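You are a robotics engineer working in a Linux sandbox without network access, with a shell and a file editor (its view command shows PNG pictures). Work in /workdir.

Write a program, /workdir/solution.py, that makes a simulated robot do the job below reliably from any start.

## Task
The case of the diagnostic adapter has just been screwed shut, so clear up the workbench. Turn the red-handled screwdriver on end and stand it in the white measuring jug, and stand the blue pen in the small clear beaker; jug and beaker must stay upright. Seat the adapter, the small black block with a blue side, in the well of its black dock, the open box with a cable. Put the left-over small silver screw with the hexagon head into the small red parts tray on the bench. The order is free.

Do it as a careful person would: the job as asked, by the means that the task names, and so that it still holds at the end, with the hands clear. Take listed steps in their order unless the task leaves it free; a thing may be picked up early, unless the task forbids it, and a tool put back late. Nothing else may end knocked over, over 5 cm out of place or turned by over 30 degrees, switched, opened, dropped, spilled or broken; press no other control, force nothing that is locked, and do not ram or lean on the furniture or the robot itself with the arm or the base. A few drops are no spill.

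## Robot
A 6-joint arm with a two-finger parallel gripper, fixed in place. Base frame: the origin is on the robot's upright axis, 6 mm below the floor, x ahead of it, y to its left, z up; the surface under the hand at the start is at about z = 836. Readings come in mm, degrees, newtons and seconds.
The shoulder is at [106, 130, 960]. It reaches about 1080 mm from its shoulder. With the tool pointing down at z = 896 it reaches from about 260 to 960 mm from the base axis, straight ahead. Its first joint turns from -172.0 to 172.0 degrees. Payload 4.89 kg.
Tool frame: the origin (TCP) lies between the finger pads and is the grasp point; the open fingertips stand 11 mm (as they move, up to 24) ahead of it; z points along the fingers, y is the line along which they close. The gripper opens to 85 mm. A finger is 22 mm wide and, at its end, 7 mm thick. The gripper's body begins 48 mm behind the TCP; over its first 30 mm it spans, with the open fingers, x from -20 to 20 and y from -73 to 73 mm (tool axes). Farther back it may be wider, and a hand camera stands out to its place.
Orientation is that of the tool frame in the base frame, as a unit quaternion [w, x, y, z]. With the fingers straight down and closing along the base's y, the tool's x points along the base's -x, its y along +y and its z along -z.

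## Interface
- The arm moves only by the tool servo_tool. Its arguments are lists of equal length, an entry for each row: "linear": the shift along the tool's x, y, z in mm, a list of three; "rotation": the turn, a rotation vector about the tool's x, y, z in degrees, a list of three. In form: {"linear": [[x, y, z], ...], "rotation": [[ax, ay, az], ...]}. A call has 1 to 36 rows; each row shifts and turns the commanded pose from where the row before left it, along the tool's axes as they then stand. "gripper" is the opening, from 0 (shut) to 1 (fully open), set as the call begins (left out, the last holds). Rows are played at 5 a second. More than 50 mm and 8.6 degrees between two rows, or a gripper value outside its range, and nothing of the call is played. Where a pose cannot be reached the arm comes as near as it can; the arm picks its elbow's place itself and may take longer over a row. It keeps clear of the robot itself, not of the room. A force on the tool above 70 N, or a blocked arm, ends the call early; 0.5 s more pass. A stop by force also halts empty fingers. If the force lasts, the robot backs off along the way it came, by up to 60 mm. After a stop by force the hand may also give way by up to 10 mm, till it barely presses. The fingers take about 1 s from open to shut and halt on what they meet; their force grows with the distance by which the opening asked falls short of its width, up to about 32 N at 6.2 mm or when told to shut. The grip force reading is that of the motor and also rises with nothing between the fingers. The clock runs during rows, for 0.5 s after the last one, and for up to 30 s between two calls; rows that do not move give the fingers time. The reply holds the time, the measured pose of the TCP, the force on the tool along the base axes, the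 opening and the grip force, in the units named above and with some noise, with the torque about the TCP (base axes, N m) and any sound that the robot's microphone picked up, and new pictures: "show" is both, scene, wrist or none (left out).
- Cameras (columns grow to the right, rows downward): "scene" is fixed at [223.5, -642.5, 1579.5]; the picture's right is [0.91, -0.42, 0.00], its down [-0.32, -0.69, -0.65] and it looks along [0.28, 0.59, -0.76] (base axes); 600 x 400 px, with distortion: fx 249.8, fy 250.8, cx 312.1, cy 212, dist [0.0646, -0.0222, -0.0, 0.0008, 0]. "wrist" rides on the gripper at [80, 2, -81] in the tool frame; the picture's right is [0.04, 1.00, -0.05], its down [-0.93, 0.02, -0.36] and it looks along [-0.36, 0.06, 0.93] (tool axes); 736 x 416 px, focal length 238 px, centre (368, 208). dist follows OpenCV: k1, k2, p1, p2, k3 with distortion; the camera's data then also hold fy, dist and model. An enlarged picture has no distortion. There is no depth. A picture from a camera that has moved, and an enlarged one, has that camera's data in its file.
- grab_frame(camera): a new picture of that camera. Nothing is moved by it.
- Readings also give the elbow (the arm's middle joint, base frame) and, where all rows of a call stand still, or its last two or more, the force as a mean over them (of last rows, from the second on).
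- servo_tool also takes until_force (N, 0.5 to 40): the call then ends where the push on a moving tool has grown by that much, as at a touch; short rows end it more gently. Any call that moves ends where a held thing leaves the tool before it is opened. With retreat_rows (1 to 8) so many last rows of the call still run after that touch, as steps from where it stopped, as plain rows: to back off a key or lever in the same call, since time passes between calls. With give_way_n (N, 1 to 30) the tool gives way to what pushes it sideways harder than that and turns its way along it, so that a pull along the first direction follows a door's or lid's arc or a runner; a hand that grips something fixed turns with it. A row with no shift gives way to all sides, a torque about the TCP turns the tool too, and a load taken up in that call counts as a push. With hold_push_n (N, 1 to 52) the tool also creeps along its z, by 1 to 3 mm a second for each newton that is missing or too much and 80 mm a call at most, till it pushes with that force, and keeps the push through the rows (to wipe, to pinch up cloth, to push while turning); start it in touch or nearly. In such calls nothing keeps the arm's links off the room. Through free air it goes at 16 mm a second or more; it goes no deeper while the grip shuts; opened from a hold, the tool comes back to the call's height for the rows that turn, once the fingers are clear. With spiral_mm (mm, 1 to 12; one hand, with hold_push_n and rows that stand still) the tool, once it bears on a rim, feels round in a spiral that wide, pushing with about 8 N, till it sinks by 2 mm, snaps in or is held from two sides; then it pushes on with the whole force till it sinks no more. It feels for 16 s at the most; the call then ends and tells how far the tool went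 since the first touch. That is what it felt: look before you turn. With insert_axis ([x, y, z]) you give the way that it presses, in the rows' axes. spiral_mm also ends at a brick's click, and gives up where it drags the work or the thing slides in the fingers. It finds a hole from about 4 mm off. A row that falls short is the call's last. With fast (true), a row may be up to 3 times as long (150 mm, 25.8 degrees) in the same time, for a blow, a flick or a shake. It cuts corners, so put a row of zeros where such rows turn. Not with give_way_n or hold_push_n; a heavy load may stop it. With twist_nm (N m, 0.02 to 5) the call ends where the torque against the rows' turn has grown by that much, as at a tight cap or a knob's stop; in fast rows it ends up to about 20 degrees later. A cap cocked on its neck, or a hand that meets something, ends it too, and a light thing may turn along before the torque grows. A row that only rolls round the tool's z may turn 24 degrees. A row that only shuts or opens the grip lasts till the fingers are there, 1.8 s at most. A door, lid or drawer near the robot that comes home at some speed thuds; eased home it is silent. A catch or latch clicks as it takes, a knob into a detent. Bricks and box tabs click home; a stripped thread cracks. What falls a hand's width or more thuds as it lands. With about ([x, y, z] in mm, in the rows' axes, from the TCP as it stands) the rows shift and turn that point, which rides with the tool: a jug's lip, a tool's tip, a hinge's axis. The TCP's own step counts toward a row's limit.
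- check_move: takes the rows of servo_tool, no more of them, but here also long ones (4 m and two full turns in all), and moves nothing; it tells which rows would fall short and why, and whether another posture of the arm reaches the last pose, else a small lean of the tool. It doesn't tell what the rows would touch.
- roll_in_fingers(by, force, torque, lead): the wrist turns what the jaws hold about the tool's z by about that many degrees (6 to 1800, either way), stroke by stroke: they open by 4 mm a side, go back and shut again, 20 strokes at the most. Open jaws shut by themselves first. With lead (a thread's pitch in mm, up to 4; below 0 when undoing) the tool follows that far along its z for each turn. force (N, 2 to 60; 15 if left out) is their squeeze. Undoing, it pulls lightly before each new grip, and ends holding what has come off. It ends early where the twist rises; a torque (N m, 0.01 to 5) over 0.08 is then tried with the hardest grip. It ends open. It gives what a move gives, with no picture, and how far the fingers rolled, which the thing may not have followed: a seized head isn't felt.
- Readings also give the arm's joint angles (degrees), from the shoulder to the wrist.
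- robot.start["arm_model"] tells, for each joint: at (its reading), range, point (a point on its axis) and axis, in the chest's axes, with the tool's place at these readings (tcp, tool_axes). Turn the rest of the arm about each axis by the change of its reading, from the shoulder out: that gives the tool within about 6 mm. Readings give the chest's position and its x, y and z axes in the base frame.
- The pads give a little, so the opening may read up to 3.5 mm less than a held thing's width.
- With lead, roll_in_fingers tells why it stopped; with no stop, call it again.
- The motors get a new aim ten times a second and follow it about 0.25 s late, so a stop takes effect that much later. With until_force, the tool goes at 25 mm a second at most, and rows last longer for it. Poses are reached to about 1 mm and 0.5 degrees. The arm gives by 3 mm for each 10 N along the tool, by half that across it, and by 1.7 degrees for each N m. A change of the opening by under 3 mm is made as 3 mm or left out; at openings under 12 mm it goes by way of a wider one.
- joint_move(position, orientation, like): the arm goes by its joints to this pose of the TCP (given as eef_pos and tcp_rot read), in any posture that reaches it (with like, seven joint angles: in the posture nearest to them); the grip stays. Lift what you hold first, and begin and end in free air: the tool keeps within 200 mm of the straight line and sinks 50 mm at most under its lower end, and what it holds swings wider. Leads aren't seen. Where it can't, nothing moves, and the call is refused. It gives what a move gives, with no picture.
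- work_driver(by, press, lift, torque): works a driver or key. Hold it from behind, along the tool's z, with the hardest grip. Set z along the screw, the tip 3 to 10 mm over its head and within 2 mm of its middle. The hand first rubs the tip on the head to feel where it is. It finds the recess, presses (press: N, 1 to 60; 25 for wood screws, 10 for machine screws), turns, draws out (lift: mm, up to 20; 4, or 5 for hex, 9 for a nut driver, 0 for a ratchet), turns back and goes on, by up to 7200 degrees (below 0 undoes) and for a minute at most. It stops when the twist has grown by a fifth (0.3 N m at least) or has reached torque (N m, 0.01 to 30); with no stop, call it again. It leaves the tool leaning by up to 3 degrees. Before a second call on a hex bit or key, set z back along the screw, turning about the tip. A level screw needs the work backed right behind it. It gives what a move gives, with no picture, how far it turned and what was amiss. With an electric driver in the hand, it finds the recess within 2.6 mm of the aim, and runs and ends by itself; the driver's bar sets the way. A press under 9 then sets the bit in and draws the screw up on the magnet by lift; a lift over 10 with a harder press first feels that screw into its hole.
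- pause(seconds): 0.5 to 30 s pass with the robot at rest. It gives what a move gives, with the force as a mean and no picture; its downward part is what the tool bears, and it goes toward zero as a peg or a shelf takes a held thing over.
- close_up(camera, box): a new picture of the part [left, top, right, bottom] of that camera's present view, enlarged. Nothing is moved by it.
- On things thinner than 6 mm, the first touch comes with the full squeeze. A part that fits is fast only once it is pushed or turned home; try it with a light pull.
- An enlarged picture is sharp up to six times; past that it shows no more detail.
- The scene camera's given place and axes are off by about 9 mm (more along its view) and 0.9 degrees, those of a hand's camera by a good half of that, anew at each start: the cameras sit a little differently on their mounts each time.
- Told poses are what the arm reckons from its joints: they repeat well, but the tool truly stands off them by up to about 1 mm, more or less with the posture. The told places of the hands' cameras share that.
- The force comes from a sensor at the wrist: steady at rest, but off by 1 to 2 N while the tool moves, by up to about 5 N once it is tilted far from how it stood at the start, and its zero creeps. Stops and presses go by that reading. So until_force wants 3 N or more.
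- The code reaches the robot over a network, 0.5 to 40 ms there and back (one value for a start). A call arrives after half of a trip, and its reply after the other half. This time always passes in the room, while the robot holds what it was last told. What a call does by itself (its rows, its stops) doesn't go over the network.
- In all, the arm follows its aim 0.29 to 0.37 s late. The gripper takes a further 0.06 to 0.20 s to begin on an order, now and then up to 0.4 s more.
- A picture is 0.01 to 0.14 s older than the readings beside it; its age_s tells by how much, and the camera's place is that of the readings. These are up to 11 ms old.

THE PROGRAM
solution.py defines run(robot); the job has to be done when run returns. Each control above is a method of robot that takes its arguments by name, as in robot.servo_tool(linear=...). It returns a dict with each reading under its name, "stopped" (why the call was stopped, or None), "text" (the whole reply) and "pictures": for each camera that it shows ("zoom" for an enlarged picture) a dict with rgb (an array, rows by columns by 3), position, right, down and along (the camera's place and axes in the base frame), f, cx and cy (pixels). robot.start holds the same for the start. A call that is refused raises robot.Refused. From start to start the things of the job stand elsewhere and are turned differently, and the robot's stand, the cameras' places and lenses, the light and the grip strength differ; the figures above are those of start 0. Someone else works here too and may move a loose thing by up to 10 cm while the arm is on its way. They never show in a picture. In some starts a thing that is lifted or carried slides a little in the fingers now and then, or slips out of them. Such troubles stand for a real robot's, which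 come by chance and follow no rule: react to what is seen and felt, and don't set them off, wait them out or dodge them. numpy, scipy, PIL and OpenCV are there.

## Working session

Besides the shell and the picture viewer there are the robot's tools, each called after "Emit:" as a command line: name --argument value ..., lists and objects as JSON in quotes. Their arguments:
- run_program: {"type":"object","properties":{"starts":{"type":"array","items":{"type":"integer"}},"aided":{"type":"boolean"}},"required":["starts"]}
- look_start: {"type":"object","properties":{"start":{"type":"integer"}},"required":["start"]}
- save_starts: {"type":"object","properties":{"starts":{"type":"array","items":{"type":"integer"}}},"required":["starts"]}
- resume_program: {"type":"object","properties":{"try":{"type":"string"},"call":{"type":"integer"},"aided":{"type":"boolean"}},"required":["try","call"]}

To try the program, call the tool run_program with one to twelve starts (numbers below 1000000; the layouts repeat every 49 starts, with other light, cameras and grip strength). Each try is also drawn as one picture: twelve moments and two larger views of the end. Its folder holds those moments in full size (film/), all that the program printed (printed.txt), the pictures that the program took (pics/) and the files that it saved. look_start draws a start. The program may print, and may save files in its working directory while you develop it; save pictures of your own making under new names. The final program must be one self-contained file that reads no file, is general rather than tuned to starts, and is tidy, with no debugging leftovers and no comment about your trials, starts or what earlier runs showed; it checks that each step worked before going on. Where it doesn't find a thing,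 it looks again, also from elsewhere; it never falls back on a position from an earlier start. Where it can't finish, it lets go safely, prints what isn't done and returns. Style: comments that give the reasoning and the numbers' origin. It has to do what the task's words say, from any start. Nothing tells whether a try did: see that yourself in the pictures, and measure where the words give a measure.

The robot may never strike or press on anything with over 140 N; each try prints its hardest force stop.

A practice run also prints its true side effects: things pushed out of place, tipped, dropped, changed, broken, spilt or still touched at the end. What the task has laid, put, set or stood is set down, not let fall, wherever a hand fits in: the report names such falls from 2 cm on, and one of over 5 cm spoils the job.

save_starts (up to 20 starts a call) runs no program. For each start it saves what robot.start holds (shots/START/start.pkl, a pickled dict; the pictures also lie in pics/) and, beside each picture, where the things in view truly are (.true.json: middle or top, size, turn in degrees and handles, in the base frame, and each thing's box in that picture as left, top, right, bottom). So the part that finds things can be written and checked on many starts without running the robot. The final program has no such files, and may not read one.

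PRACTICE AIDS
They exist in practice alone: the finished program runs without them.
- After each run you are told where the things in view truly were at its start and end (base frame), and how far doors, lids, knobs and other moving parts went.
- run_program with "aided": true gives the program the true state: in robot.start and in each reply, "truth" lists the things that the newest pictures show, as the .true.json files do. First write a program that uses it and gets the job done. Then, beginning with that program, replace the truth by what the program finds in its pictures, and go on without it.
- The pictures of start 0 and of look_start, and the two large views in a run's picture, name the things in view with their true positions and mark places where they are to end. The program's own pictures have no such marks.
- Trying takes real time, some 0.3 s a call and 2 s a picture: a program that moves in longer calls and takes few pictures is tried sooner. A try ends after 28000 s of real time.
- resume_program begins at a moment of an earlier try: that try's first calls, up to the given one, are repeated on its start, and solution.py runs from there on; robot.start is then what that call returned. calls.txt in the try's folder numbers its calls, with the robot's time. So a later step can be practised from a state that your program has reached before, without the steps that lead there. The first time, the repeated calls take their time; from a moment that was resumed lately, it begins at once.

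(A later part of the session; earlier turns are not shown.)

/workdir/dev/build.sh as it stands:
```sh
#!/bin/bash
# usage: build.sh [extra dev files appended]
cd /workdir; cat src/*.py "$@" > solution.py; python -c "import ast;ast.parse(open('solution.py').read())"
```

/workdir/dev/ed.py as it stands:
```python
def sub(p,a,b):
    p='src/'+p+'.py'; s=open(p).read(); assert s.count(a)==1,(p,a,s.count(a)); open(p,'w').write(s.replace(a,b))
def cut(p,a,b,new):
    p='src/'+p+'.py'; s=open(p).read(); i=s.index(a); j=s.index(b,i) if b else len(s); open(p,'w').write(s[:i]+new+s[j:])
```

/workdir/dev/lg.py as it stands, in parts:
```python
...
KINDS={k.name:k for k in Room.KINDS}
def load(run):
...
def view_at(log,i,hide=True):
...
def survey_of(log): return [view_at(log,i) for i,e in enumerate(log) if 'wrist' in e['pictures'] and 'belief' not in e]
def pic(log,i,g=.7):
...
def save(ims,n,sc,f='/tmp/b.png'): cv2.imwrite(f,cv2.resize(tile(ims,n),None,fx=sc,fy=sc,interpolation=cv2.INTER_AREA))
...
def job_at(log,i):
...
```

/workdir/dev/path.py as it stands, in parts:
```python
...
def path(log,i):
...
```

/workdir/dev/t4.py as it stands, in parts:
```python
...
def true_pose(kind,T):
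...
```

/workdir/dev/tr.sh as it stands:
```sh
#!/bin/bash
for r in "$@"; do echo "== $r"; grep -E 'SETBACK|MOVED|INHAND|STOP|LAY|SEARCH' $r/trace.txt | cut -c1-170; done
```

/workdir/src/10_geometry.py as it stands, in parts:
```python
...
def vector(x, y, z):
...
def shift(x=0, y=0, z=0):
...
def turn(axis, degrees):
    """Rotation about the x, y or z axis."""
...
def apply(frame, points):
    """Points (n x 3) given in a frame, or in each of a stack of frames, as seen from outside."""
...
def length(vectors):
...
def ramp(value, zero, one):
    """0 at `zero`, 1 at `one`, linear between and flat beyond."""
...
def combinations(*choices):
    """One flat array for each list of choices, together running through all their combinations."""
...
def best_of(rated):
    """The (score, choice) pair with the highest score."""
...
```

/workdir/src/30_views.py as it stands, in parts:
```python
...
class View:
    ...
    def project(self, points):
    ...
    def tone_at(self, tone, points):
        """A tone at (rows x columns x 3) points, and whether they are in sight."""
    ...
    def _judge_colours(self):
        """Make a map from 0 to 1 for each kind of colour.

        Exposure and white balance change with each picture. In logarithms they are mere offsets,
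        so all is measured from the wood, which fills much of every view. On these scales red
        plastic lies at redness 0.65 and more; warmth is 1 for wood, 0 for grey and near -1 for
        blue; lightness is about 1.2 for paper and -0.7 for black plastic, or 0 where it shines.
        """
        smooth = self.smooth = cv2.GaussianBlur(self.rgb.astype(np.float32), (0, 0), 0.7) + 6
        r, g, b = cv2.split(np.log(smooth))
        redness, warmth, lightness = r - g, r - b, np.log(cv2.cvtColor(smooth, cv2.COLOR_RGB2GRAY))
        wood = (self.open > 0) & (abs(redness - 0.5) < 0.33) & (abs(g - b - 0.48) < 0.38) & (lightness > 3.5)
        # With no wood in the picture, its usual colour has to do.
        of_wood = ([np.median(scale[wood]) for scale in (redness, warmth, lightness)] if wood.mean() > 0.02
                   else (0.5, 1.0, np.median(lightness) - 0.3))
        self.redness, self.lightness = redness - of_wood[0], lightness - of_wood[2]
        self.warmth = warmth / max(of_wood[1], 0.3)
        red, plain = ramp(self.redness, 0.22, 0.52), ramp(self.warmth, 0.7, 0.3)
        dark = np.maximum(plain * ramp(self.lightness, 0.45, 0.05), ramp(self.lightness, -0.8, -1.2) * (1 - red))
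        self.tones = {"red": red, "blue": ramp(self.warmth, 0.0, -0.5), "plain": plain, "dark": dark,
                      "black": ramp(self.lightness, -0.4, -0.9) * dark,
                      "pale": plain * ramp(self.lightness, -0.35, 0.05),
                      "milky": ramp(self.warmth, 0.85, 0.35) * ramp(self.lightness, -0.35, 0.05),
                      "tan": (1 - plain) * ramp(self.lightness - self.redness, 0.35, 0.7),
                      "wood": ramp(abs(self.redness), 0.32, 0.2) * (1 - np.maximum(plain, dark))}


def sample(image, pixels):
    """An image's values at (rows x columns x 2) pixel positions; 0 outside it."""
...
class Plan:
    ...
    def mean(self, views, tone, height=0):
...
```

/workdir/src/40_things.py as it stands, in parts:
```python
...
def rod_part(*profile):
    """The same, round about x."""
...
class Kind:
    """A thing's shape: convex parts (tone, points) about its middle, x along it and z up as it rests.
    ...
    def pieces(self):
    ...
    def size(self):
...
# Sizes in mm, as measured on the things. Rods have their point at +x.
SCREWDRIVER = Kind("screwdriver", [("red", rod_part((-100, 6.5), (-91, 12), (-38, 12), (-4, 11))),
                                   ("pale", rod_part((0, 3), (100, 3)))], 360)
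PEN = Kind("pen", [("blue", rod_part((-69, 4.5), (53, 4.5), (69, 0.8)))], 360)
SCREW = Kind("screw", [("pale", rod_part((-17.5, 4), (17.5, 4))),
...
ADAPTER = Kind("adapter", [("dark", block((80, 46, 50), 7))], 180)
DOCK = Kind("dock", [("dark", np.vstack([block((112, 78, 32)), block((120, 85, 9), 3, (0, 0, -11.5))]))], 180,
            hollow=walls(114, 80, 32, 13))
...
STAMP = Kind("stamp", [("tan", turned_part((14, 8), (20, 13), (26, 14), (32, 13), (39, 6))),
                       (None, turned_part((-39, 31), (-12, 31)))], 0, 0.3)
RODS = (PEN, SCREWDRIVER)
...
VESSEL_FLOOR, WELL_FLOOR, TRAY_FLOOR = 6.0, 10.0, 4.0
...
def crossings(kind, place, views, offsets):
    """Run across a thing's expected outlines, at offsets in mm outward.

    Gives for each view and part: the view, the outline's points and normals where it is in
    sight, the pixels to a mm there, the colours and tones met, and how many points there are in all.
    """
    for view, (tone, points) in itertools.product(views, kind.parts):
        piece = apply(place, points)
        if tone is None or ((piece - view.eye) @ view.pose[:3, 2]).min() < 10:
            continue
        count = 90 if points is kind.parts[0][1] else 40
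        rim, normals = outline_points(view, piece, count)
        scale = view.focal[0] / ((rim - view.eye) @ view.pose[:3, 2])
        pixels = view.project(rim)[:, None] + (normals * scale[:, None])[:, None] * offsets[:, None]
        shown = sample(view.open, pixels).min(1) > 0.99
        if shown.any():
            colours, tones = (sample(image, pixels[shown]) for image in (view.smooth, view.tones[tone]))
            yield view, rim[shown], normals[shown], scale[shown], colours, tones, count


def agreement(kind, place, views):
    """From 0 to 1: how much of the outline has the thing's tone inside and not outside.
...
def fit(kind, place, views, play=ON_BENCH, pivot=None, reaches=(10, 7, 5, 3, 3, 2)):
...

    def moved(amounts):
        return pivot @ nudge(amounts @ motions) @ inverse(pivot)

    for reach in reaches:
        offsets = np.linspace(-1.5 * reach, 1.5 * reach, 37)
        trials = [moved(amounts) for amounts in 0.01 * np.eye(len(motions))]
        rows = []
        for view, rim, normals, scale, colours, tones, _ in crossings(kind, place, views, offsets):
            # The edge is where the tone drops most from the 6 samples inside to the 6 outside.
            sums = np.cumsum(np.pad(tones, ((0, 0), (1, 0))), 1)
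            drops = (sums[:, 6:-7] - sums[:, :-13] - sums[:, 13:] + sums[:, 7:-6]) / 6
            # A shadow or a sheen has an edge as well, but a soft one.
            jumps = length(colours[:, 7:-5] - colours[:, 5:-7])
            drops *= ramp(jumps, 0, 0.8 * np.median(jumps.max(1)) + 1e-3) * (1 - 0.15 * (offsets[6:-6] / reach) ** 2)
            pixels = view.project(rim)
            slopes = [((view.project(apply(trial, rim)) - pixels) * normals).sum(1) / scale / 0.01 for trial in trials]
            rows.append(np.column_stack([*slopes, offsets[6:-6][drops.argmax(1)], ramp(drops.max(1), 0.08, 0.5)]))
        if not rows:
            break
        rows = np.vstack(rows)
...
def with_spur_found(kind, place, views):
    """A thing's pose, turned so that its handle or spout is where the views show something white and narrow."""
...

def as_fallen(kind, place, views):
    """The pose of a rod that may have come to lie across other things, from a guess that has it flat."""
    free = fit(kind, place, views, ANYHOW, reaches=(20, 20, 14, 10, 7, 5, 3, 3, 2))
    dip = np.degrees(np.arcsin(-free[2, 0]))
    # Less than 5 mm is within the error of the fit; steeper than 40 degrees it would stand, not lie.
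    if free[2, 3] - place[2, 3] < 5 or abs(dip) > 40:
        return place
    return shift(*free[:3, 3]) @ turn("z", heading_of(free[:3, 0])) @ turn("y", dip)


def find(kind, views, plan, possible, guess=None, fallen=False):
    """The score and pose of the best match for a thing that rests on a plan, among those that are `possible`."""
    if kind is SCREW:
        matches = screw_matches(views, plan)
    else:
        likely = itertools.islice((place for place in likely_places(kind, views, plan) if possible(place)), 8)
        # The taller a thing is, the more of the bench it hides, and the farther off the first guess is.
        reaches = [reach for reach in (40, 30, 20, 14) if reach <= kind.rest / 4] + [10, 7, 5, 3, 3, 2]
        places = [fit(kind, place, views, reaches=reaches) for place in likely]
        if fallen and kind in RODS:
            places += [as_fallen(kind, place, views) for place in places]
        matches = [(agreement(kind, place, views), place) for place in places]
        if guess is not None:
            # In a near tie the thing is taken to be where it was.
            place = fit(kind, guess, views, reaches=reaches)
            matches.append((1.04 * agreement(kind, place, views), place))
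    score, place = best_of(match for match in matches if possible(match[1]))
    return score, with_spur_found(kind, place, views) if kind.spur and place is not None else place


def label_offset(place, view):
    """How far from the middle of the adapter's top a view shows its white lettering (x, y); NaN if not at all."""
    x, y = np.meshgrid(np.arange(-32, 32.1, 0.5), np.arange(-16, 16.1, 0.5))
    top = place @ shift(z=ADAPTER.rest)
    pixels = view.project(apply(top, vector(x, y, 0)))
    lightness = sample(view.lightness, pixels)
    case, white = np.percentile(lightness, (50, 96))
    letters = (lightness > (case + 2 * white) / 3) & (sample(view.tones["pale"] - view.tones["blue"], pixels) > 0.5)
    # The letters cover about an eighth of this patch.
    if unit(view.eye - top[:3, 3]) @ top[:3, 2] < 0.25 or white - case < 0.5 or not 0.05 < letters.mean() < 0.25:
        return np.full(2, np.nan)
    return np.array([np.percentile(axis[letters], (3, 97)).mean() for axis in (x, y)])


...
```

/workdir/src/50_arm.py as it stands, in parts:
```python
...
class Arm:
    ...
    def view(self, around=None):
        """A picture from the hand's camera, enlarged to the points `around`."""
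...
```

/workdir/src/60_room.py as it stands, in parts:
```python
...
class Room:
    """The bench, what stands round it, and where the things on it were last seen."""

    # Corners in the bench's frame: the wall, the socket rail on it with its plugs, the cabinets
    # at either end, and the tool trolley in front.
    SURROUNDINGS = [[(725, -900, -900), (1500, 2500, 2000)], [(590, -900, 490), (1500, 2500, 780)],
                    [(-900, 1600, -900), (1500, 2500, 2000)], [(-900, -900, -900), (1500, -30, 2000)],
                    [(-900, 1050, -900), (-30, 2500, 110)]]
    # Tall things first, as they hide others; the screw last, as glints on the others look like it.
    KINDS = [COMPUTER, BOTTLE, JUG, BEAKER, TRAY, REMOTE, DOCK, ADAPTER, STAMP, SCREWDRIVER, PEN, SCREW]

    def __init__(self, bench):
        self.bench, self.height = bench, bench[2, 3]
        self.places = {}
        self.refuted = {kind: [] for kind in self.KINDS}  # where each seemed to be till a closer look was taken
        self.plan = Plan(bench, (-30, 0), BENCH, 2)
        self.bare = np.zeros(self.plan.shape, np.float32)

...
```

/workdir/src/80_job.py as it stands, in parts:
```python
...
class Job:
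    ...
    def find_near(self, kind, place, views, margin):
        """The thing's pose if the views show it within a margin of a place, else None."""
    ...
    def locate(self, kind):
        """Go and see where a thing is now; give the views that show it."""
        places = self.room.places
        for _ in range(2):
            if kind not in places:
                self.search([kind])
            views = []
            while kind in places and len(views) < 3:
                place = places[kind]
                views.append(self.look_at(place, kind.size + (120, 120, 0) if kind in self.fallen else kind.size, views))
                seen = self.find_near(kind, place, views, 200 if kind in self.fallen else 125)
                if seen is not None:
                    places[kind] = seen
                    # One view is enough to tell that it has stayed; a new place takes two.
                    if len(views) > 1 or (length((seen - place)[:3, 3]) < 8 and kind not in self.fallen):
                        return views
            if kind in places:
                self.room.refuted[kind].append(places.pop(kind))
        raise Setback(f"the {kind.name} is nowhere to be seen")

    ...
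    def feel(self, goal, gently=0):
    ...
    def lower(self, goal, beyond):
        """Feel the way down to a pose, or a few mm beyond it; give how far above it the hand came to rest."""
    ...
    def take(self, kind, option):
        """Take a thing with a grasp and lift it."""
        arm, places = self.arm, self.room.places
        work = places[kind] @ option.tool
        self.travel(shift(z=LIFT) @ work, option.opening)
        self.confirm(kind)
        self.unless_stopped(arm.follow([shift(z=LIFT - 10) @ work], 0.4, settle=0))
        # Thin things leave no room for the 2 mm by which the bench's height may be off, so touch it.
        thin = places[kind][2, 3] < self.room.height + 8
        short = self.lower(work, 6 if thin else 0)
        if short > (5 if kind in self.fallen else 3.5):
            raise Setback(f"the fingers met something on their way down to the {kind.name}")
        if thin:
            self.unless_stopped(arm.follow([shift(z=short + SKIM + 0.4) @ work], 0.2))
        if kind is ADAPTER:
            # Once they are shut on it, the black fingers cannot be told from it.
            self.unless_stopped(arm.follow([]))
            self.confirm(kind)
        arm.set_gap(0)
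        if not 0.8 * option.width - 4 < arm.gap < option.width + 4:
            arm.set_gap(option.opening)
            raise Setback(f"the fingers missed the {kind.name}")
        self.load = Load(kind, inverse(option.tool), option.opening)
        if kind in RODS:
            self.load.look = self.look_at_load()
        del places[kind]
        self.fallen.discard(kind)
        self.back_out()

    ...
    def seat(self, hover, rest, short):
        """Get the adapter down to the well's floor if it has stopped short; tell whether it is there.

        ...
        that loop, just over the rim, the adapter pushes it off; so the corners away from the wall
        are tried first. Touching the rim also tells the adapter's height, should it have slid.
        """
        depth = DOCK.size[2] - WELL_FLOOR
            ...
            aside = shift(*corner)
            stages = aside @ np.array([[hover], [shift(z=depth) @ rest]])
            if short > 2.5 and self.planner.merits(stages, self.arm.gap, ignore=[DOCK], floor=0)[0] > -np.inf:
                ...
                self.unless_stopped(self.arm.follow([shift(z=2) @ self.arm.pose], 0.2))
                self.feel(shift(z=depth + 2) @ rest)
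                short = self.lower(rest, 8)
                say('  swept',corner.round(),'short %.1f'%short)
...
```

```bash
cd /workdir && python - <<'E'
import sys; sys.path.insert(0,'dev')
from ed import *
sub('40_things','''    sight, the pixels to a mm there, the colours and tones met, and how many points there are in all.''','''    sight, the pixels to a mm there, the tones met, and how many points there are in all.''')
sub('40_things','''            colours, tones = (sample(image, pixels[shown]) for image in (view.smooth, view.tones[tone]))
            yield view, rim[shown], normals[shown], scale[shown], colours, tones, count''','''            yield view, rim[shown], normals[shown], scale[shown], sample(view.tones[tone], pixels[shown]), count''')
sub('40_things','for view, rim, normals, scale, colours, tones, _ in crossings','for view, rim, normals, scale, tones, _ in crossings')
cut('40_things','            # A shadow or a sheen','            pixels = view.project(rim)\n','''            drops *= 1 - 0.15 * (offsets[6:-6] / reach) ** 2
''')
sub('30_views','''        smooth = self.smooth = cv2.GaussianBlur''','''        smooth = cv2.GaussianBlur''')
sub('30_views','''        dark = np.maximum(plain * ramp(self.lightness, 0.45, 0.05), ramp(self.lightness, -0.8, -1.2) * (1 - red))
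''','''        # Black plastic that mirrors the wood is nearly as warm as it; wood in shadow is warmer still.
        mirroring = ramp(self.lightness, -0.6, -1.0) * ramp(self.warmth, 1.2, 0.7) * (1 - red)
        dark = np.maximum(plain * ramp(self.lightness, 0.45, 0.05), mirroring)
''')
E
dev/build.sh dev/trace.py; python dev/loc.py; cat dev/t8.py
```

```text
runs/009_start2 64 beaker [ 3.5 -1.1  1. ] 0.0
runs/009_start3 67 beaker [-0.9 -3.7  0. ] 0.0
runs/009_start4 102 none
runs/009_start4 109 none
runs/009_start5 124 jug [ 3.9 -0.2 -0.8] 0.0
runs/009_start6 107 jug [-0.9  4.  -1.2] -0.0
runs/013_start21 34 adapter [ 1.2 -2.4  1.8] 0.4
runs/013_start21 36 adapter [1.5 3.  1.8] -0.8
runs/013_start21 49 adapter [ 3.4 -0.6  1.7] -2.0
runs/013_start21 51 adapter [-3.7  3.9  1.8] -1.6
runs/013_start3 19 dock [-2.1  0.9 -0. ] 0.6
runs/013_start3 66 beaker [-0.9 -3.8 -0.5] -0.0
dock 57 [0.63 0.86 0.3 ] [2.1 1.8 0.9]
adapter 54 [0.97 1.03 0.56] [3.7 3.9 2. ]
tray 28 [0.99 1.29 0.37] [2.6 2.4 0.6]
beaker 29 [1.74 1.99 0.  ] [3.5 3.8 0. ]
pen 23 [0.98 0.58 0.33] [2.3 1.6 0.6]
jug 24 [1.65 1.65 0.  ] [3.9 4.  0. ]
screwdriver 17 [1.23 0.84 0.36] [2.2 2.3 0.6]
import sys; sys.path.insert(0,'dev')
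from lg import *
import t2
f0=t2.find
for r in sorted(sum([glob.glob(a) for a in sys.argv[1:]],[])):
    if r[5:8] in('006','007'): arm,views,z,T,log=survey_views(r); bench=find_bench(views,z)
    else:
        log=load(r); views=survey_of(log); e=next(e for e in log if 'belief' in e); bench=e['belief']['bench']; T=e['T']
    o=[]
    def f(k,*a):
        s,P=f0(k,*a); e=err(k,P,T) if k.name in NAMES else '?'
        bad=e!='?' and max(abs(float(x)) for x in e.split('|')[0].split(','))>6
        o.append('%s %.2f%s'%(k.name[-4:],s,'(%s!!)'%e if bad else '')+('!!' if s<=k.least_score else ''))
        if k is SCREW: o.append('next %.2f'%max([0]+[m for m,Q in screw_matches(a[0],a[1]) if a[2](Q) and length((Q-P)[:3,3])>15]))
        return s,P
    t2.find=f; t=time.time(); Room(bench).take_stock(views); print(r[5:].replace('start',''),*o,'%.0fs'%(time.time()-t))
```

```bash
cd /workdir && python - <<'E'
import sys; sys.path.insert(0,'dev')
from ed import *
sub('80_job','''                    # One view is enough to tell that it has stayed; a new place takes two.
                    if len(views) > 1 or (length((seen - place)[:3, 3]) < 8 and kind not in self.fallen):''','''                    # One view tells that it has stayed; a new place, or the adapter's close fit, takes two.
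                    if len(views) > 1 or (length((seen - place)[:3, 3]) < 8 and kind not in (ADAPTER, *self.fallen)):''')
sub('80_job','''        if not 0.8 * option.width - 4 < arm.gap < option.width + 4:''','''        if not 0.8 * option.width - 4 < arm.gap < min(option.width + 6, option.opening - 2.5):''')
cut('80_job','''        are tried first. Touching''','''            stages = aside''','''        are tried first. Each sweep runs 2.5 mm past the middle, in case it was the rim that stopped
        it. Touching the rim also tells the adapter's height, should it have slid.
        """
        depth, axes = DOCK.size[2] - WELL_FLOOR, self.room.places[DOCK][:3, :3]
        corners = vector(*combinations((-1, 1), (-1, 1)), 0)
        for corner in corners[np.argsort(corners @ axes.T @ self.room.bench[:3, 0])]:
            aside, past = shift(*axes @ (corner * (28, 48, 0))), shift(*axes @ (-2.5 * corner))
''')
sub('80_job','''                self.feel(shift(z=depth + 2) @ rest)
                short = self.lower(rest, 8)''','''                self.feel(shift(z=depth + 2) @ past @ rest)
                short = self.lower(past @ rest, 8)''')
E
dev/build.sh dev/trace.py; (python dev/t8.py 'runs/00[67]*' > /tmp/a.txt 2>&1 &  python dev/t8.py 'runs/009*' 'runs/01[01]*' 'runs/013*[1-5]' > /tmp/b.txt 2>&1; wait); cat /tmp/a.txt /tmp/b.txt | grep -E '!!|Error' | cut -c1-200; wc -l /tmp/a.txt /tmp/b.txt
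```

```text
006_3 uter 0.77 ttle 0.87 jug 0.79 aker 0.91 tray 0.85 trol 0.70 dock 0.68(-7,1|3!!) pter 0.73 tamp 0.59 iver 0.97 pen 0.97 crew 1.00 next 0.27 7s
007_1 uter 0.76 ttle 0.90 jug 0.82 aker 0.97 tray 0.83 trol 0.81 dock 0.80 pter 0.81 tamp 0.24!! iver 0.92 pen 0.96 crew 1.00 next 0.29 9s
007_20 uter 0.50(7,-15|-13!!)!! ttle 0.87 jug 0.77 aker 0.96 tray 0.79 trol 0.65 dock 0.74 pter 0.80 tamp 0.75 iver 0.91 pen 0.95 crew 1.00 next 0.45 8s
009_6 uter 0.82 ttle 0.84 jug 0.77 aker 0.93(1,-7!!) tray 0.93 trol 0.86 dock 0.90 pter 0.92 tamp 0.70 iver 0.97 pen 0.94 crew 1.00 next 0.33 8s
013_21 uter 0.71 ttle 0.80 jug 0.60 aker 0.81 tray 0.90 trol 0.57 dock 0.58 pter 0.36(-110,757|-68!!)!! tamp 0.48 iver 0.87 pen 0.94 crew 0.50!! next 0.29 8s
  16 /tmp/a.txt
  20 /tmp/b.txt
  36 total
```

Emit:
run_program --starts '[27,24,38,13,25,35]' --aided true

```text
start 27: the program ran to its end; ended at 307 s after 166 calls; force stops 0; side effects: none; picture: runs/016_start27/film.png
truly, at the start (base frame, mm): screwdriver middle [535.0, -95.0, 840.0], turned -145.0 degrees; measuring jug middle [171.0, -421.0, 890.0], turned 24.0 degrees; pen middle [706.0, -232.0, 832.0], turned -35.0 degrees; beaker middle [549.0, -785.0, 865.0], turned -74.0 degrees; diagnostic adapter middle [556.0, -189.0, 853.0], turned -119.0 degrees; adapter dock well top [840.0, -166.0, 837.0], turned -45.0 degrees; adapter dock middle [840.0, -166.0, 844.0], turned -45.0 degrees; eight millimetre bolt middle [396.0, -165.0, 834.0], turned -67.0 degrees; parts tray middle [816.0, 260.0, 843.0], turned 33.0 degrees; computer power key middle [287.0, -665.0, 987.0], slid to -0.0 (shut 0.0, open 4.0); small computer middle [367.0, -738.0, 988.0], turned -132.0 degrees
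truly, at the end (base frame, mm): screwdriver middle [172.0, -433.0, 921.0], turned 59.0 degrees; measuring jug middle [159.0, -430.0, 890.0], turned 21.0 degrees; pen middle [542.0, -799.0, 893.0], turned 64.0 degrees; beaker middle [549.0, -785.0, 865.0], turned -74.0 degrees; diagnostic adapter middle [840.0, -167.0, 863.0], turned 135.0 degrees; adapter dock well top [840.0, -166.0, 837.0], turned -45.0 degrees; adapter dock middle [840.0, -166.0, 844.0], turned -45.0 degrees; eight millimetre bolt middle [817.0, 261.0, 838.0], turned 123.0 degrees; parts tray middle [816.0, 260.0, 843.0], turned 33.0 degrees; computer power key middle [287.0, -665.0, 987.0], slid to -0.0 (shut 0.0, open 4.0); small computer middle [367.0, -738.0, 988.0], turned -132.0 degrees
truly, parts that move: computer power key slides from 0 (shut) to 4 (open) mm: -0 at the start, -0 to -0 on the way, -0 at the end; sanitiser pump slides from 0 (shut) to 13 (open) mm: -0 at the start, -0 to -0 on the way, -0 at the end; remote power key slides from 0 (shut) to 4 (open) mm: -0 at the start, -0 to -0 on the way, -0 at the end; workbench right drawer slides from 0 (shut) to 440 (open) mm: 0 at the start, 0 to 0 on the way, 0 at the end; workbench right door turns from 0 (shut) to 105 (open) degrees: 0 at the start, 0 to 0 on the way, 0 at the end
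Setback: the fingers missed the screw.
Setback: the screw slipped out of the fingers.
Setback: the screwdriver slipped out of the fingers.
All four things are seen to be in their places.

start 24: the program ran to its end; ended at 245 s after 132 calls; force stops 0; side effects: none; picture: runs/016_start24/film.png
truly, at the start (base frame, mm): screwdriver middle [470.0, -305.0, 837.0], turned 64.0 degrees; measuring jug middle [234.0, -477.0, 887.0], turned 64.0 degrees; pen middle [690.0, -305.0, 829.0], turned 99.0 degrees; beaker middle [616.0, -742.0, 862.0], turned 81.0 degrees; diagnostic adapter middle [927.0, -426.0, 850.0], turned -27.0 degrees; adapter dock well top [813.0, -123.0, 834.0], turned 61.0 degrees; adapter dock middle [813.0, -123.0, 841.0], turned 61.0 degrees; eight millimetre bolt middle [248.0, -345.0, 831.0], turned -167.0 degrees; parts tray middle [801.0, 144.0, 840.0], turned 175.0 degrees; computer power key middle [255.0, -691.0, 984.0], slid to -0.0 (shut 0.0, open 4.0); small computer middle [329.0, -770.0, 985.0], turned -137.0 degrees
truly, at the end (base frame, mm): screwdriver middle [254.0, -453.0, 918.0], turned -157.0 degrees; measuring jug middle [234.0, -477.0, 887.0], turned 63.0 degrees; pen middle [626.0, -755.0, 890.0], turned 121.0 degrees; beaker middle [617.0, -742.0, 862.0], turned 81.0 degrees; diagnostic adapter middle [813.0, -125.0, 860.0], turned 62.0 degrees; adapter dock well top [813.0, -123.0, 834.0], turned 61.0 degrees; adapter dock middle [813.0, -123.0, 841.0], turned 61.0 degrees; eight millimetre bolt middle [802.0, 143.0, 835.0], turned -94.0 degrees; parts tray middle [801.0, 144.0, 840.0], turned 175.0 degrees; computer power key middle [255.0, -691.0, 984.0], slid to -0.0 (shut 0.0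, open 4.0); small computer middle [329.0, -770.0, 985.0], turned -137.0 degrees
truly, parts that move: computer power key slides from 0 (shut) to 4 (open) mm: -0 at the start, -0 to -0 on the way, -0 at the end; sanitiser pump slides from 0 (shut) to 13 (open) mm: -0 at the start, -0 to -0 on the way, -0 at the end; remote power key slides from 0 (shut) to 4 (open) mm: -0 at the start, -0 to -0 on the way, -0 at the end; workbench left drawer slides from 0 (shut) to 440 (open) mm: 0 at the start, 0 to 0 on the way, 0 at the end; workbench drawer lock turns from 0 (shut) to 90 (open) degrees: 90 at the start, 90 to 90 on the way, 90 at the end; workbench right drawer slides from 0 (shut) to 440 (open) mm: 0 at the start, 0 to 0 on the way, 0 at the end; workbench right door turns from 0 (shut) to 105 (open) degrees: 0 at the start, 0 to 0 on the way, 0 at the end
Setback: the fingers missed the screw.
All four things are seen to be in their places.

start 38: the program ran to its end; ended at 388 s after 202 calls; force stops 0; side effects: none; picture: runs/016_start38/film.png
truly, at the start (base frame, mm): screwdriver middle [568.0, -91.0, 849.0], turned 99.0 degrees; measuring jug middle [86.0, -507.0, 900.0], turned 39.0 degrees; pen middle [628.0, -313.0, 842.0], turned 21.0 degrees; beaker middle [514.0, -736.0, 875.0], turned 29.0 degrees; diagnostic adapter middle [805.0, -240.0, 862.0], turned -116.0 degrees; adapter dock well top [894.0, -498.0, 847.0], turned -99.0 degrees; adapter dock middle [894.0, -498.0, 853.0], turned -99.0 degrees; eight millimetre bolt middle [562.0, -260.0, 844.0], turned -159.0 degrees; parts tray middle [806.0, 60.0, 852.0], turned -135.0 degrees; computer power key middle [241.0, -707.0, 997.0], slid to -0.0 (shut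 0.0, open 4.0)
truly, at the end (base frame, mm): screwdriver middle [92.0, -489.0, 931.0], turned -33.0 degrees; measuring jug middle [88.0, -507.0, 900.0], turned 39.0 degrees; pen middle [508.0, -751.0, 903.0], turned -110.0 degrees; beaker middle [513.0, -736.0, 875.0], turned 30.0 degrees; diagnostic adapter middle [896.0, -502.0, 872.0], turned -100.0 degrees; adapter dock well top [894.0, -498.0, 847.0], turned -99.0 degrees; adapter dock middle [894.0, -498.0, 853.0], turned -99.0 degrees; eight millimetre bolt middle [807.0, 58.0, 848.0], turned 135.0 degrees; parts tray middle [806.0, 60.0, 852.0], turned -135.0 degrees; computer power key middle [241.0, -707.0, 997.0], slid to -0.0 (shut 0.0, open 4.0); small computer middle [308.0, -792.0, 997.0], turned -142.0 degrees
truly, parts that move: computer power key slides from 0 (shut) to 4 (open) mm: -0 at the start, -0 to -0 on the way, -0 at the end; sanitiser pump slides from 0 (shut) to 13 (open) mm: -0 at the start, -0 to -0 on the way, -0 at the end; remote power key slides from 0 (shut) to 4 (open) mm: -0 at the start, -0 to -0 on the way, -0 at the end; workbench drawer lock turns from 0 (shut) to 90 (open) degrees: 90 at the start, 90 to 90 on the way, 90 at the end; workbench right drawer slides from 0 (shut) to 440 (open) mm: 0 at the start, 0 to 0 on the way, 0 at the end
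Setback: the adapter slipped out of the fingers.
Setback: the pen slipped out of the fingers.
Setback: the pen slipped out of the fingers.
Setback: the screwdriver slipped out of the fingers.
Setback: the screwdriver slipped out of the fingers.
All four things are seen to be in their places.

start 13: the program ran to its end; ended at 297 s after 152 calls; force stops 0; side effects: none; picture: runs/016_start13/film.png
truly, at the start (base frame, mm): screwdriver middle [364.0, -171.0, 837.0], turned 120.0 degrees; measuring jug middle [1.0, -669.0, 887.0], turned 150.0 degrees; pen middle [515.0, -260.0, 829.0], turned 20.0 degrees; beaker middle [454.0, -826.0, 862.0], turned 77.0 degrees; diagnostic adapter middle [604.0, -416.0, 850.0], turned 11.0 degrees; adapter dock well top [974.0, -219.0, 834.0], turned 66.0 degrees; adapter dock middle [974.0, -219.0, 841.0], turned 66.0 degrees; eight millimetre bolt middle [279.0, -446.0, 831.0], turned -71.0 degrees; parts tray middle [519.0, -12.0, 840.0], turned 6.0 degrees; sanitiser pump middle [586.0, -636.0, 1009.0], slid to -0.0 (shut 0.0, open 13.0); report sheet middle [425.0, -584.0, 825.0], its own corners [[249.0, -632.0, 825.0], [411.0, -766.0, 825.0], [600.0, -537.0, 825.0], [438.0, -403.0, 825.0]], 100% lying open
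truly, at the end (base frame, mm): screwdriver middle [-27.0, -665.0, 918.0], turned 32.0 degrees; measuring jug middle [1.0, -669.0, 887.0], turned 151.0 degrees; pen middle [462.0, -840.0, 891.0], turned 117.0 degrees; beaker middle [454.0, -826.0, 862.0], turned 77.0 degrees; diagnostic adapter middle [976.0, -218.0, 860.0], turned 66.0 degrees; adapter dock middle [974.0, -219.0, 841.0], turned 66.0 degrees; eight millimetre bolt middle [521.0, -12.0, 835.0], turned -84.0 degrees; parts tray middle [519.0, -12.0, 840.0], turned 6.0 degrees; sanitiser pump middle [586.0, -636.0, 1009.0], slid to -0.0 (shut 0.0, open 13.0); report sheet middle [425.0, -584.0, 825.0], its own corners [[249.0, -632.0, 825.0], [411.0, -766.0, 825.0], [600.0, -537.0, 825.0], [438.0, -403.0, 825.0]], 100% lying open
truly, parts that move: sanitiser pump slides from 0 (shut) to 13 (open) mm: -0 at the start, -0 to -0 on the way, -0 at the end; computer power key slides from 0 (shut) to 4 (open) mm: -0 at the start, -0 to -0 on the way, -0 at the end; remote power key slides from 0 (shut) to 4 (open) mm: -0 at the start, -0 to -0 on the way, -0 at the end; workbench drawer lock turns from 0 (shut) to 90 (open) degrees: 90 at the start, 90 to 90 on the way, 90 at the end; workbench left drawer slides from 0 (shut) to 440 (open) mm: 0 at the start, 0 to 0 on the way, 0 at the end
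Setback: the pen slipped out of the fingers.
Setback: the screwdriver is no longer where it was.
All four things are seen to be in their places.

start 25: the program ran to its end; ended at 239 s after 131 calls; force stops 0; side effects: none; picture: runs/016_start25/film.png
truly, at the start (base frame, mm): screwdriver middle [497.0, -267.0, 844.0], turned -135.0 degrees; measuring jug middle [92.0, -640.0, 894.0], turned -53.0 degrees; pen middle [291.0, -385.0, 836.0], turned -163.0 degrees; beaker middle [469.0, -887.0, 869.0], turned -12.0 degrees; diagnostic adapter middle [559.0, -393.0, 857.0], turned -77.0 degrees; adapter dock well top [809.0, -403.0, 841.0], turned -66.0 degrees; adapter dock middle [809.0, -403.0, 848.0], turned -66.0 degrees; eight millimetre bolt middle [217.0, -269.0, 838.0], turned -57.0 degrees; parts tray middle [594.0, 23.0, 847.0], turned -77.0 degrees; remote control middle [827.0, -181.0, 840.0], turned -131.0 degrees; tread gauge middle [840.0, -6.0, 838.0], turned -101.0 degrees; remote power key middle [866.0, -216.0, 853.0], slid to -0.0 (shut 0.0, open 4.0)
truly, at the end (base frame, mm): screwdriver middle [100.0, -664.0, 925.0], turned 64.0 degrees; measuring jug middle [94.0, -637.0, 894.0], turned -53.0 degrees; pen middle [473.0, -901.0, 897.0], turned 108.0 degrees; beaker middle [468.0, -886.0, 869.0], turned -12.0 degrees; diagnostic adapter middle [810.0, -403.0, 867.0], turned -66.0 degrees; adapter dock well top [809.0, -403.0, 841.0], turned -66.0 degrees; adapter dock middle [809.0, -403.0, 848.0], turned -66.0 degrees; eight millimetre bolt middle [596.0, 23.0, 842.0], turned 13.0 degrees; parts tray middle [593.0, 23.0, 847.0], turned -77.0 degrees; remote control middle [827.0, -181.0, 840.0],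 turned -131.0 degrees; tread gauge middle [840.0, -6.0, 838.0], turned -101.0 degrees; remote power key middle [866.0, -216.0, 853.0], slid to -0.0 (shut 0.0, open 4.0)
truly, parts that move: remote power key slides from 0 (shut) to 4 (open) mm: -0 at the start, -0 to -0 on the way, -0 at the end; computer power key slides from 0 (shut) to 4 (open) mm: -0 at the start, -0 to -0 on the way, -0 at the end; sanitiser pump slides from 0 (shut) to 13 (open) mm: -0 at the start, -0 to -0 on the way, -0 at the end; workbench drawer lock turns from 0 (shut) to 90 (open) degrees: 90 at the start, 90 to 90 on the way, 90 at the end; workbench right drawer slides from 0 (shut) to 440 (open) mm: 0 at the start, 0 to 0 on the way, 0 at the end; workbench right door turns from 0 (shut) to 105 (open) degrees: 0 at the start, 0 to 0 on the way, 0 at the end
Setback: the screwdriver slipped out of the fingers.
All four things are seen to be in their places.

start 35: the program ran to its end; ended at 241 s after 132 calls; force stops 0; side effects: none; picture: runs/016_start35/film.png
truly, at the start (base frame, mm): screwdriver middle [471.0, -213.0, 832.0], turned -130.0 degrees; measuring jug middle [144.0, -483.0, 883.0], turned 152.0 degrees; pen middle [316.0, -282.0, 825.0], turned 37.0 degrees; beaker middle [529.0, -847.0, 858.0], turned -75.0 degrees; diagnostic adapter middle [763.0, -517.0, 845.0], turned 122.0 degrees; adapter dock well top [551.0, -410.0, 830.0], turned -44.0 degrees; adapter dock middle [551.0, -410.0, 836.0], turned -44.0 degrees; eight millimetre bolt middle [320.0, -187.0, 826.0], turned 45.0 degrees; parts tray middle [548.0, -46.0, 835.0], turned 146.0 degrees; dock lead middle [911.0, -172.0, 1060.0]
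truly, at the end (base frame, mm): screwdriver middle [116.0, -468.0, 914.0], turned -29.0 degrees; measuring jug middle [144.0, -483.0, 883.0], turned 152.0 degrees; pen middle [537.0, -862.0, 886.0], turned 118.0 degrees; beaker middle [530.0, -848.0, 858.0], turned -75.0 degrees; diagnostic adapter middle [552.0, -411.0, 855.0], turned 136.0 degrees; adapter dock well top [551.0, -410.0, 830.0], turned -44.0 degrees; adapter dock middle [551.0, -410.0, 836.0], turned -44.0 degrees; eight millimetre bolt middle [550.0, -46.0, 830.0], turned 56.0 degrees; parts tray middle [548.0, -46.0, 835.0], turned 146.0 degrees; dock lead middle [911.0, -172.0, 1060.0]
truly, parts that move: computer power key slides from 0 (shut) to 4 (open) mm: -0 at the start, -0 to -0 on the way, -0 at the end; sanitiser pump slides from 0 (shut) to 13 (open) mm: -0 at the start, -0 to -0 on the way, -0 at the end; remote power key slides from 0 (shut) to 4 (open) mm: -0 at the start, -0 to -0 on the way, -0 at the end
Setback: the screwdriver slipped out of the fingers.
All four things are seen to be in their places.
```

```bash
cd /workdir && dev/tr.sh runs/016* | grep -v 'SETBACK the .* slipped' | cut -c1-140; grep -h slid runs/016*/trace.txt | awk '{$1="";$2="";$3="";printf "%s",$0}'; grep -B7 'missed the screw' runs/016_start2[47]/trace.txt | cut -d- -f2- | cut -c1-100
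```

```text
== runs/016_start13
 33  66.6    INHAND off [ -0.4  -0.5 -14.4   1.9] gap 80.2
 40  78.7    INHAND off [  0.1   0.3 -20.3  -0.4] gap 80.2
 92 174.0    STOP: stopped in row 11: the held thing left the tool; the commanded pose is now the measured one
 92 174.0    INHAND off [ 56.9  49.7 -83.3 -32.7] gap 0.0
114 215.8    MOVED pen [456.0, -836.0, 896.0] -> [462.0, -840.0, 891.0] 117.0 59
124 239.6    MOVED screwdriver [364.0, -171.0, 837.0] -> [338.0, -244.0, 837.0] 121.0 0
125 239.6   SETBACK the screwdriver is no longer where it was
140 272.2    INHAND off [ 2.4  0.5 -2.5 -0.1] gap 23.9
146 282.9    MOVED screwdriver [-27.0, -665.0, 922.0] -> [-27.0, -665.0, 918.0] 32.0 62
== runs/016_start24
 51  89.8    MOVED eight millimetre bolt [248.0, -345.0, 831.0] -> [312.0, -320.0, 831.0] -167.0 0
 55  97.6   SETBACK the fingers missed the screw
101 187.3    MOVED pen [623.0, -752.0, 898.0] -> [626.0, -755.0, 890.0] 121.0 59
126 234.6    MOVED screwdriver [254.0, -454.0, 923.0] -> [254.0, -453.0, 918.0] -157.0 62
== runs/016_start25
 86 150.8    MOVED pen [471.0, -893.0, 904.0] -> [473.0, -901.0, 897.0] 108.0 59
104 184.8    STOP: stopped in row 14: the held thing left the tool; the commanded pose is now the measured one
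104 184.8    INHAND off [ -1.6 -32.3 -95.  -31.8] gap 0.0
125 225.5    MOVED screwdriver [102.0, -667.0, 930.0] -> [100.0, -664.0, 925.0] 64.0 62
125 225.5    MOVED measuring jug [92.0, -640.0, 894.0] -> [94.0, -637.0, 894.0] -53.0 0
== runs/016_start27
 50  89.7    MOVED eight millimetre bolt [396.0, -165.0, 834.0] -> [388.0, -162.0, 834.0] -66.0 0
 51  92.1    MOVED eight millimetre bolt [388.0, -162.0, 834.0] -> [334.0, -137.0, 834.0] -62.0 0
 55  99.8   SETBACK the fingers missed the screw
 71 128.6    STOP: stopped in row 6: the held thing left the tool; the commanded pose is now the measured one
 71 128.6    INHAND off [-26.3 -16.  -81.8  -0.3] gap 0.0
118 220.4    MOVED pen [543.0, -796.0, 901.0] -> [542.0, -799.0, 893.0] 64.0 59
137 255.2    STOP: stopped in row 11: the held thing left the tool; the commanded pose is now the measured one
137 255.2    INHAND off [205.5  23.8 -66.9 -63.9] gap 0.0
137 255.2    MOVED measuring jug [171.0, -421.0, 890.0] -> [158.0, -431.0, 890.0] 21.0 0
160 295.0    MOVED screwdriver [174.0, -433.0, 926.0] -> [172.0, -433.0, 921.0] 59.0 62
== runs/016_start35
 86 146.8    MOVED pen [534.0, -853.0, 894.0] -> [537.0, -862.0, 886.0] 118.0 59
104 180.6    STOP: stopped in row 13: the held thing left the tool; the commanded pose is now the measured one
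104 180.6    INHAND off [ -14.9   13.5 -106.6   66.8] gap 0.0
117 203.0    INHAND off [ 0.9  1.  -1.3 89.7] gap None
119 211.6    INHAND off [ 0.1 -0.3 -0.9 71.3] gap 23.9
120 218.0    INHAND off [ 2.5  0.2 -2.9 21.8] gap 23.9
126 228.7    MOVED screwdriver [113.0, -467.0, 918.0] -> [116.0, -468.0, 914.0] -29.0 90
== runs/016_start38
 33  60.5    STOP: stopped in row 7: the held thing left the tool; the commanded pose is now the measured one
 33  60.5    INHAND off [ 66.6  48.9 -61.9  -0.8] gap 15.5
 51  89.5    INHAND off [-0.5 -0.3 -6.   0.8] gap 79.9
104 198.8    STOP: stopped in row 8: the held thing left the tool; the commanded pose is now the measured one
104 198.8    INHAND off [ 27.6  32.3 -69.3 -23.2] gap 0.0
120 231.3    STOP: stopped in row 26: the held thing left the tool; the commanded pose is now the measured one
120 231.3    INHAND off [292.2 -19.5 -89.6 -69.9] gap 0.0
134 254.5    INHAND off [-15.5  -0.2  -0.8   0.9] gap None
143 275.0    MOVED pen [507.0, -750.0, 923.0] -> [508.0, -751.0, 903.0] -110.0 59
161 311.5    STOP: stopped in row 21: the held thing left the tool; the commanded pose is now the measured one
161 311.5    INHAND off [ 163.7  114.3 -118.1  -53.8] gap 0.0
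175 334.2    STOP: stopped in row 5: the held thing left the tool; the commanded pose is now the measured one
175 334.2    INHAND off [  5.4   0.5 -46.   -0.4] gap 0.0
189 356.5    INHAND off [ 2.6 -0.5 -0.5  0.9] gap 24.1
190 363.8    INHAND off [ 5.8 -0.6 -2.   0.3] gap 24.1
196 374.1    MOVED screwdriver [92.0, -487.0, 935.0] -> [92.0, -489.0, 931.0] -33.0 62
   [-3. 5.2 -3. ]   [0. 0. 0.]   [-0.9 3.6 -2. ]   [0. 0. 0.]   [ 0.9 -1.8 1. ]   [-1. -2.4 2. ]   [ 2.1 2. -3. ]   [-0.9 -2.7 3. ]   [0. 0. 0.]   [ 1.9 -1.9 2. ]   [1. 0. 0.]   [ 3. -1. 1.] 47  84.5 TAKE SCREW
 47  84.5   route 1 [-66   1 128 124 113 -77] room 22 0.0s
 49  86.5   find screw 0.75 (-0.6,-0.3|-1)
 51  89.8    MOVED eight millimetre bolt [248.0, -345.0, 831.0] -> [312.0, -320.0, 831.0] -167.0 0
 52  92.0   feel [ 0.3 -0.2  3.3] F [-0.3, -0.5, -0.5]
 54  95.3   gap 0 -> 0.0
 55  97.6   gap 27 -> 26.7
runs/016_start24/trace.txt: 55  97.6   SETBACK the fingers missed the screw
-
 47  85.2   route 1 [-47  -9 135 126  90  20] room 31 0.0s
 49  88.8   find screw 1.00 (-1.5,0.3|-0)
 50  89.7    MOVED eight millimetre bolt [396.0, -165.0, 834.0] -> [388.0, -162.0, 834.0] -66.0 0
 51  92.1    MOVED eight millimetre bolt [388.0, -162.0, 834.0] -> [334.0, -137.0, 834.0] -62.0 0
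 52  94.4   feel [0.1 0.4 3. ] F [0.6, 0.2, 0.5]
 54  97.8   gap 0 -> 0.0
 55  99.8   gap 27 -> 26.9
runs/016_start27/trace.txt: 55  99.8   SETBACK the fingers missed the screw
```

```bash
cd /workdir && awk '$1>=120 && $1<=136' runs/016_start38/trace.txt | cut -c1-100 | grep -E 'find|grasp'; python - <<'E'
import sys; sys.path.insert(0,'dev')
from lg import *
log=load('runs/016_start38'); ims=[pic(log,i) for i in range(121,136) if log[i]['pictures']]
log=load('runs/013_start21'); e=next(e for e in log if 'belief' in e); P=true_pose(ADAPTER,e['T']); row=[]
for v in survey_of(log):
    c=v.project(P[:3,3]).astype(int)
    if (c<0).any() or (c>v.size).any(): continue
    t=cv2.cvtColor((v.tones['dark']*255).astype(np.uint8),cv2.COLOR_GRAY2BGR); im=(255*(v.rgb[:,:,::-1]/255)**.7).astype(np.uint8)
    row.append(cv2.resize(np.vstack([cv2.copyMakeBorder(x,40,40,40,40,0)[c[1]:c[1]+80,c[0]:c[0]+80] for x in(im,t)]),(184,368)))
ims+= [np.hstack(row[:4])]
save(ims,3,.55)
E
```

```text
122 235.1   find beaker 1.02 (-0.9,2.7)
124 237.2   find pen 0.99 (-12.8,1.4|180)
126 239.8   find pen 1.03 (-14.8,1.5|180)
126 239.8   grasp w 9.0 x -40 tilt 20 0.4s
128 245.6   find pen 1.04 (-7.4,0.3|180)
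```

View /tmp/b.png

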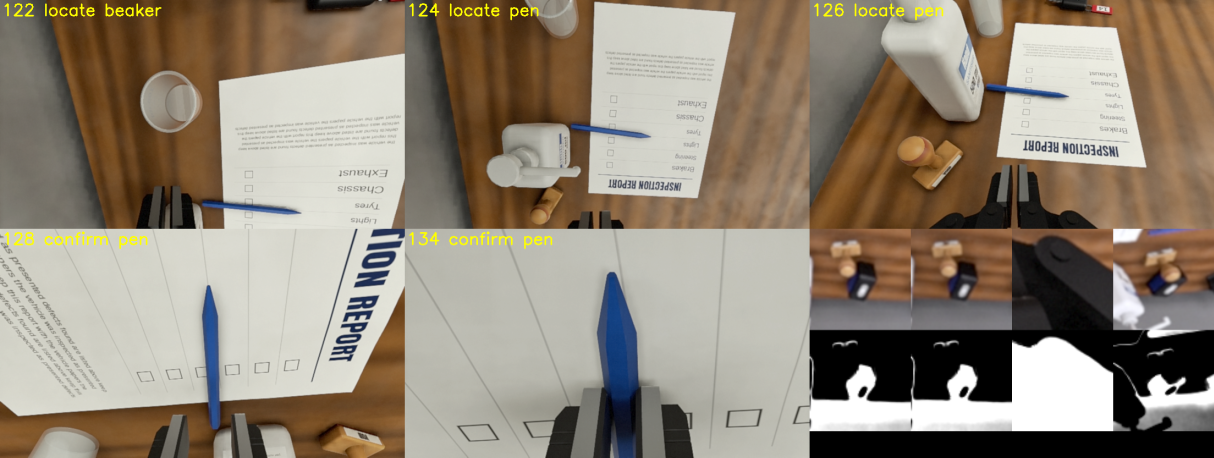

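```bash
cd /workdir && python - <<'E'
import sys; sys.path.insert(0,'dev')
from ed import *
sub('60_room','DOCK, ADAPTER, STAMP, SCREWDRIVER','DOCK, STAMP, ADAPTER, SCREWDRIVER')
cut('40_things','SCREWDRIVER = Kind','PEN = Kind','''SCREWDRIVER = Kind("screwdriver", [("red", rod_part((-100, 6), (-92, 12), (-38, 12), (-19, 8.6), (-4, 10.7), (0, 6.5))),
                                   ("pale", rod_part((0, 3), (100, 3)))], 360)
''')
sub('40_things','def as_fallen(','''def run_along(rod, place, views, reach):
    """Slide a rod's pose along itself to where its first part covers the most of its tone; give that share too."""
    tone, points = rod.parts[0]
    x, y = combinations(np.arange(points[0, 0], points[-1, 0]) + 0.5, np.linspace(-0.9, 0.9, 10))
    radii = np.interp(x, points[:, 0], length(points[:, 1:]))
    slides = np.arange(-reach, reach + 1)
    poses, shares = place @ shift(slides), -1e-4 * abs(slides)
    for view in views:
        values, shown = view.tone_at(tone, apply(poses, vector(x, y * radii, 0)))
        shares += np.where(shown, values, 0.5) @ radii / radii.sum() / len(views)
    return shares.max(), poses[shares.argmax()]


def with_ends_found(rod, place, views):
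    """A rod's pose with its ends put right; they are too little of its outline for a fit to tell them apart."""
    middle = rod.pieces[0][[0, -1], 0].mean()
    both_ways = [run_along(rod, way, views, 20) for way in (place, place @ shift(2 * middle) @ turn("z", 180))]
    return best_of((4 * share + agreement(rod, way, views), way) for share, way in both_ways)[1]


def as_fallen(''')
cut('40_things','    return score, with_spur_found','\n\n\ndef label_offset','''    if place is not None and kind.spur:
        place = with_spur_found(kind, place, views)
    if place is not None and kind in RODS:
        place = with_ends_found(kind, place, views)
    return score, place''')
E
dev/build.sh dev/trace.py; python dev/loc.py 1 | grep -E 'pen|driver'; python - <<'E'
import sys; sys.path.insert(0,'dev')
from lg import *
C=pickle.load(open('/tmp/loc.pkl','rb')); o={}
for r,i,k,P,g,log in C:
    if k in('pen','screwdriver'):
        k=KINDS[k]; j=job_at(log,1); v=view_at(log,1); s=j.find_near(k,g,[v],125)
        if s is None: continue
        m=k.pieces[0][[0,-1],0].mean(); F=shift(2*m)@turn('z',180); wrong=s[:3,0]@P[:3,0]<0
        if wrong: s=s@F
        a,b=run_along(k,s,[v],20),run_along(k,s@F,[v],20)
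        o.setdefault(k.name,[]).append('%.0f/%.0f%s'%(400*(a[0]-b[0]),100*(agreement(k,a[1],[v])-agreement(k,b[1],[v])),'!'*int(wrong)))
for k in o: print(k,*o[k])
E
```

```text
runs/010_start10 88 screwdriver [-3.9 -0.3  1.2] 0.1
runs/010_start11 90 screwdriver [-4.2 -0.4  0.5] -0.1
runs/010_start8 99 screwdriver [-3.9 -1.  -0.2] -0.0
runs/010_start9 130 screwdriver [-4.2 -0.4 -0.3] -0.5
runs/013_start12 143 screwdriver [-5.2  0.4 -0.8] -0.2
runs/013_start15 95 screwdriver [-3.7  0.9 -0.8] 0.2
runs/016_start13 123 screwdriver [-4.7 -0.9  1.7] 0.3
runs/016_start13 129 screwdriver [-3.9 -1.3  1.8] 0.1
runs/016_start13 131 screwdriver [-4.2 -0.4  1.7] -1.0
runs/016_start24 110 screwdriver [-4.2  0.3  0.5] -0.2
runs/016_start25 95 screwdriver [-4.2 -0.5  0.3] -0.5
runs/016_start38 152 screwdriver [-3.9  1.6  0.7] 0.4
runs/016_start38 179 screwdriver [-3.9  0.9  0.7] -1.2
runs/016_start38 181 screwdriver [-4.8  2.3  0.7] 0.8
pen 35 [1.05 0.77 0.31] [2.3 1.7 0.6]
screwdriver 34 [3.29 1.01 0.52] [5.2 2.5 1.4]
pen 10/4 10/4 10/3 7/3 10/5 6/4 9/4 11/5 11/4 10/4 10/4 10/3 10/3 10/2 10/4 9/3 10/5 9/3 9/4 11/4 10/3 10/4 10/5 11/4 10/3 8/2 11/4 9/3 8/3 11/4 10/4 10/3 7/2 5/-0 3/0
screwdriver 10/30 8/31 16/24 10/31 11/27 10/30 14/26 15/20 11/30 11/29 11/20 8/30 11/29 10/30 9/31 11/30 9/31 13/24 9/25 9/23 9/25 10/30 10/18 3/23 9/30 11/11 7/21 11/25 11/31 4/29 11/22 11/13 12/13 9/25
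```

```bash
cd /workdir && python - <<'E'
import sys; sys.path.insert(0,'dev')
from lg import *
np.set_printoptions(linewidth=200,suppress=True)
C=pickle.load(open('/tmp/loc.pkl','rb')); W=[]
x,y=np.meshgrid(np.arange(-106,8,2.),np.arange(-17,17,.25))
for r,i,k,P,g,log in C:
    if k=='screwdriver':
        v=view_at(log,1); t,s=v.tone_at('red',apply(P,vector(x,y,0)))
        if s.all(): W.append(t.sum(0)/8)
print(np.c_[x[0],np.median(W,0)].T.round(1))
E
```

```text
[[-106.  -104.  -102.  -100.   -98.   -96.   -94.   -92.   -90.   -88.   -86.   -84.   -82.   -80.   -78.   -76.   -74.   -72.   -70.   -68.   -66.   -64.   -62.   -60.   -58.   -56.   -54.   -52.
   -50.   -48.   -46.   -44.   -42.   -40.   -38.   -36.   -34.   -32.   -30.   -28.   -26.   -24.   -22.   -20.   -18.   -16.   -14.   -12.   -10.    -8.    -6.    -4.    -2.     0.     2.     4.
     6. ]
 [   0.     0.6    6.2    8.5   10.2   11.8   13.    13.5   13.7   13.9   14.    14.    14.1   14.    14.    14.    14.1   14.1   14.1   14.1   14.1   14.1   14.1   14.1   14.1   14.1   14.    14.
    14.    14.    14.    14.    14.    13.9   13.6   13.2   12.8   12.4   12.    11.6   11.3   10.8   10.5   10.2   10.3   10.5   10.7   10.9   11.1   11.2   10.3    3.6    0.     0.     0.     0.
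     0. ]]
```

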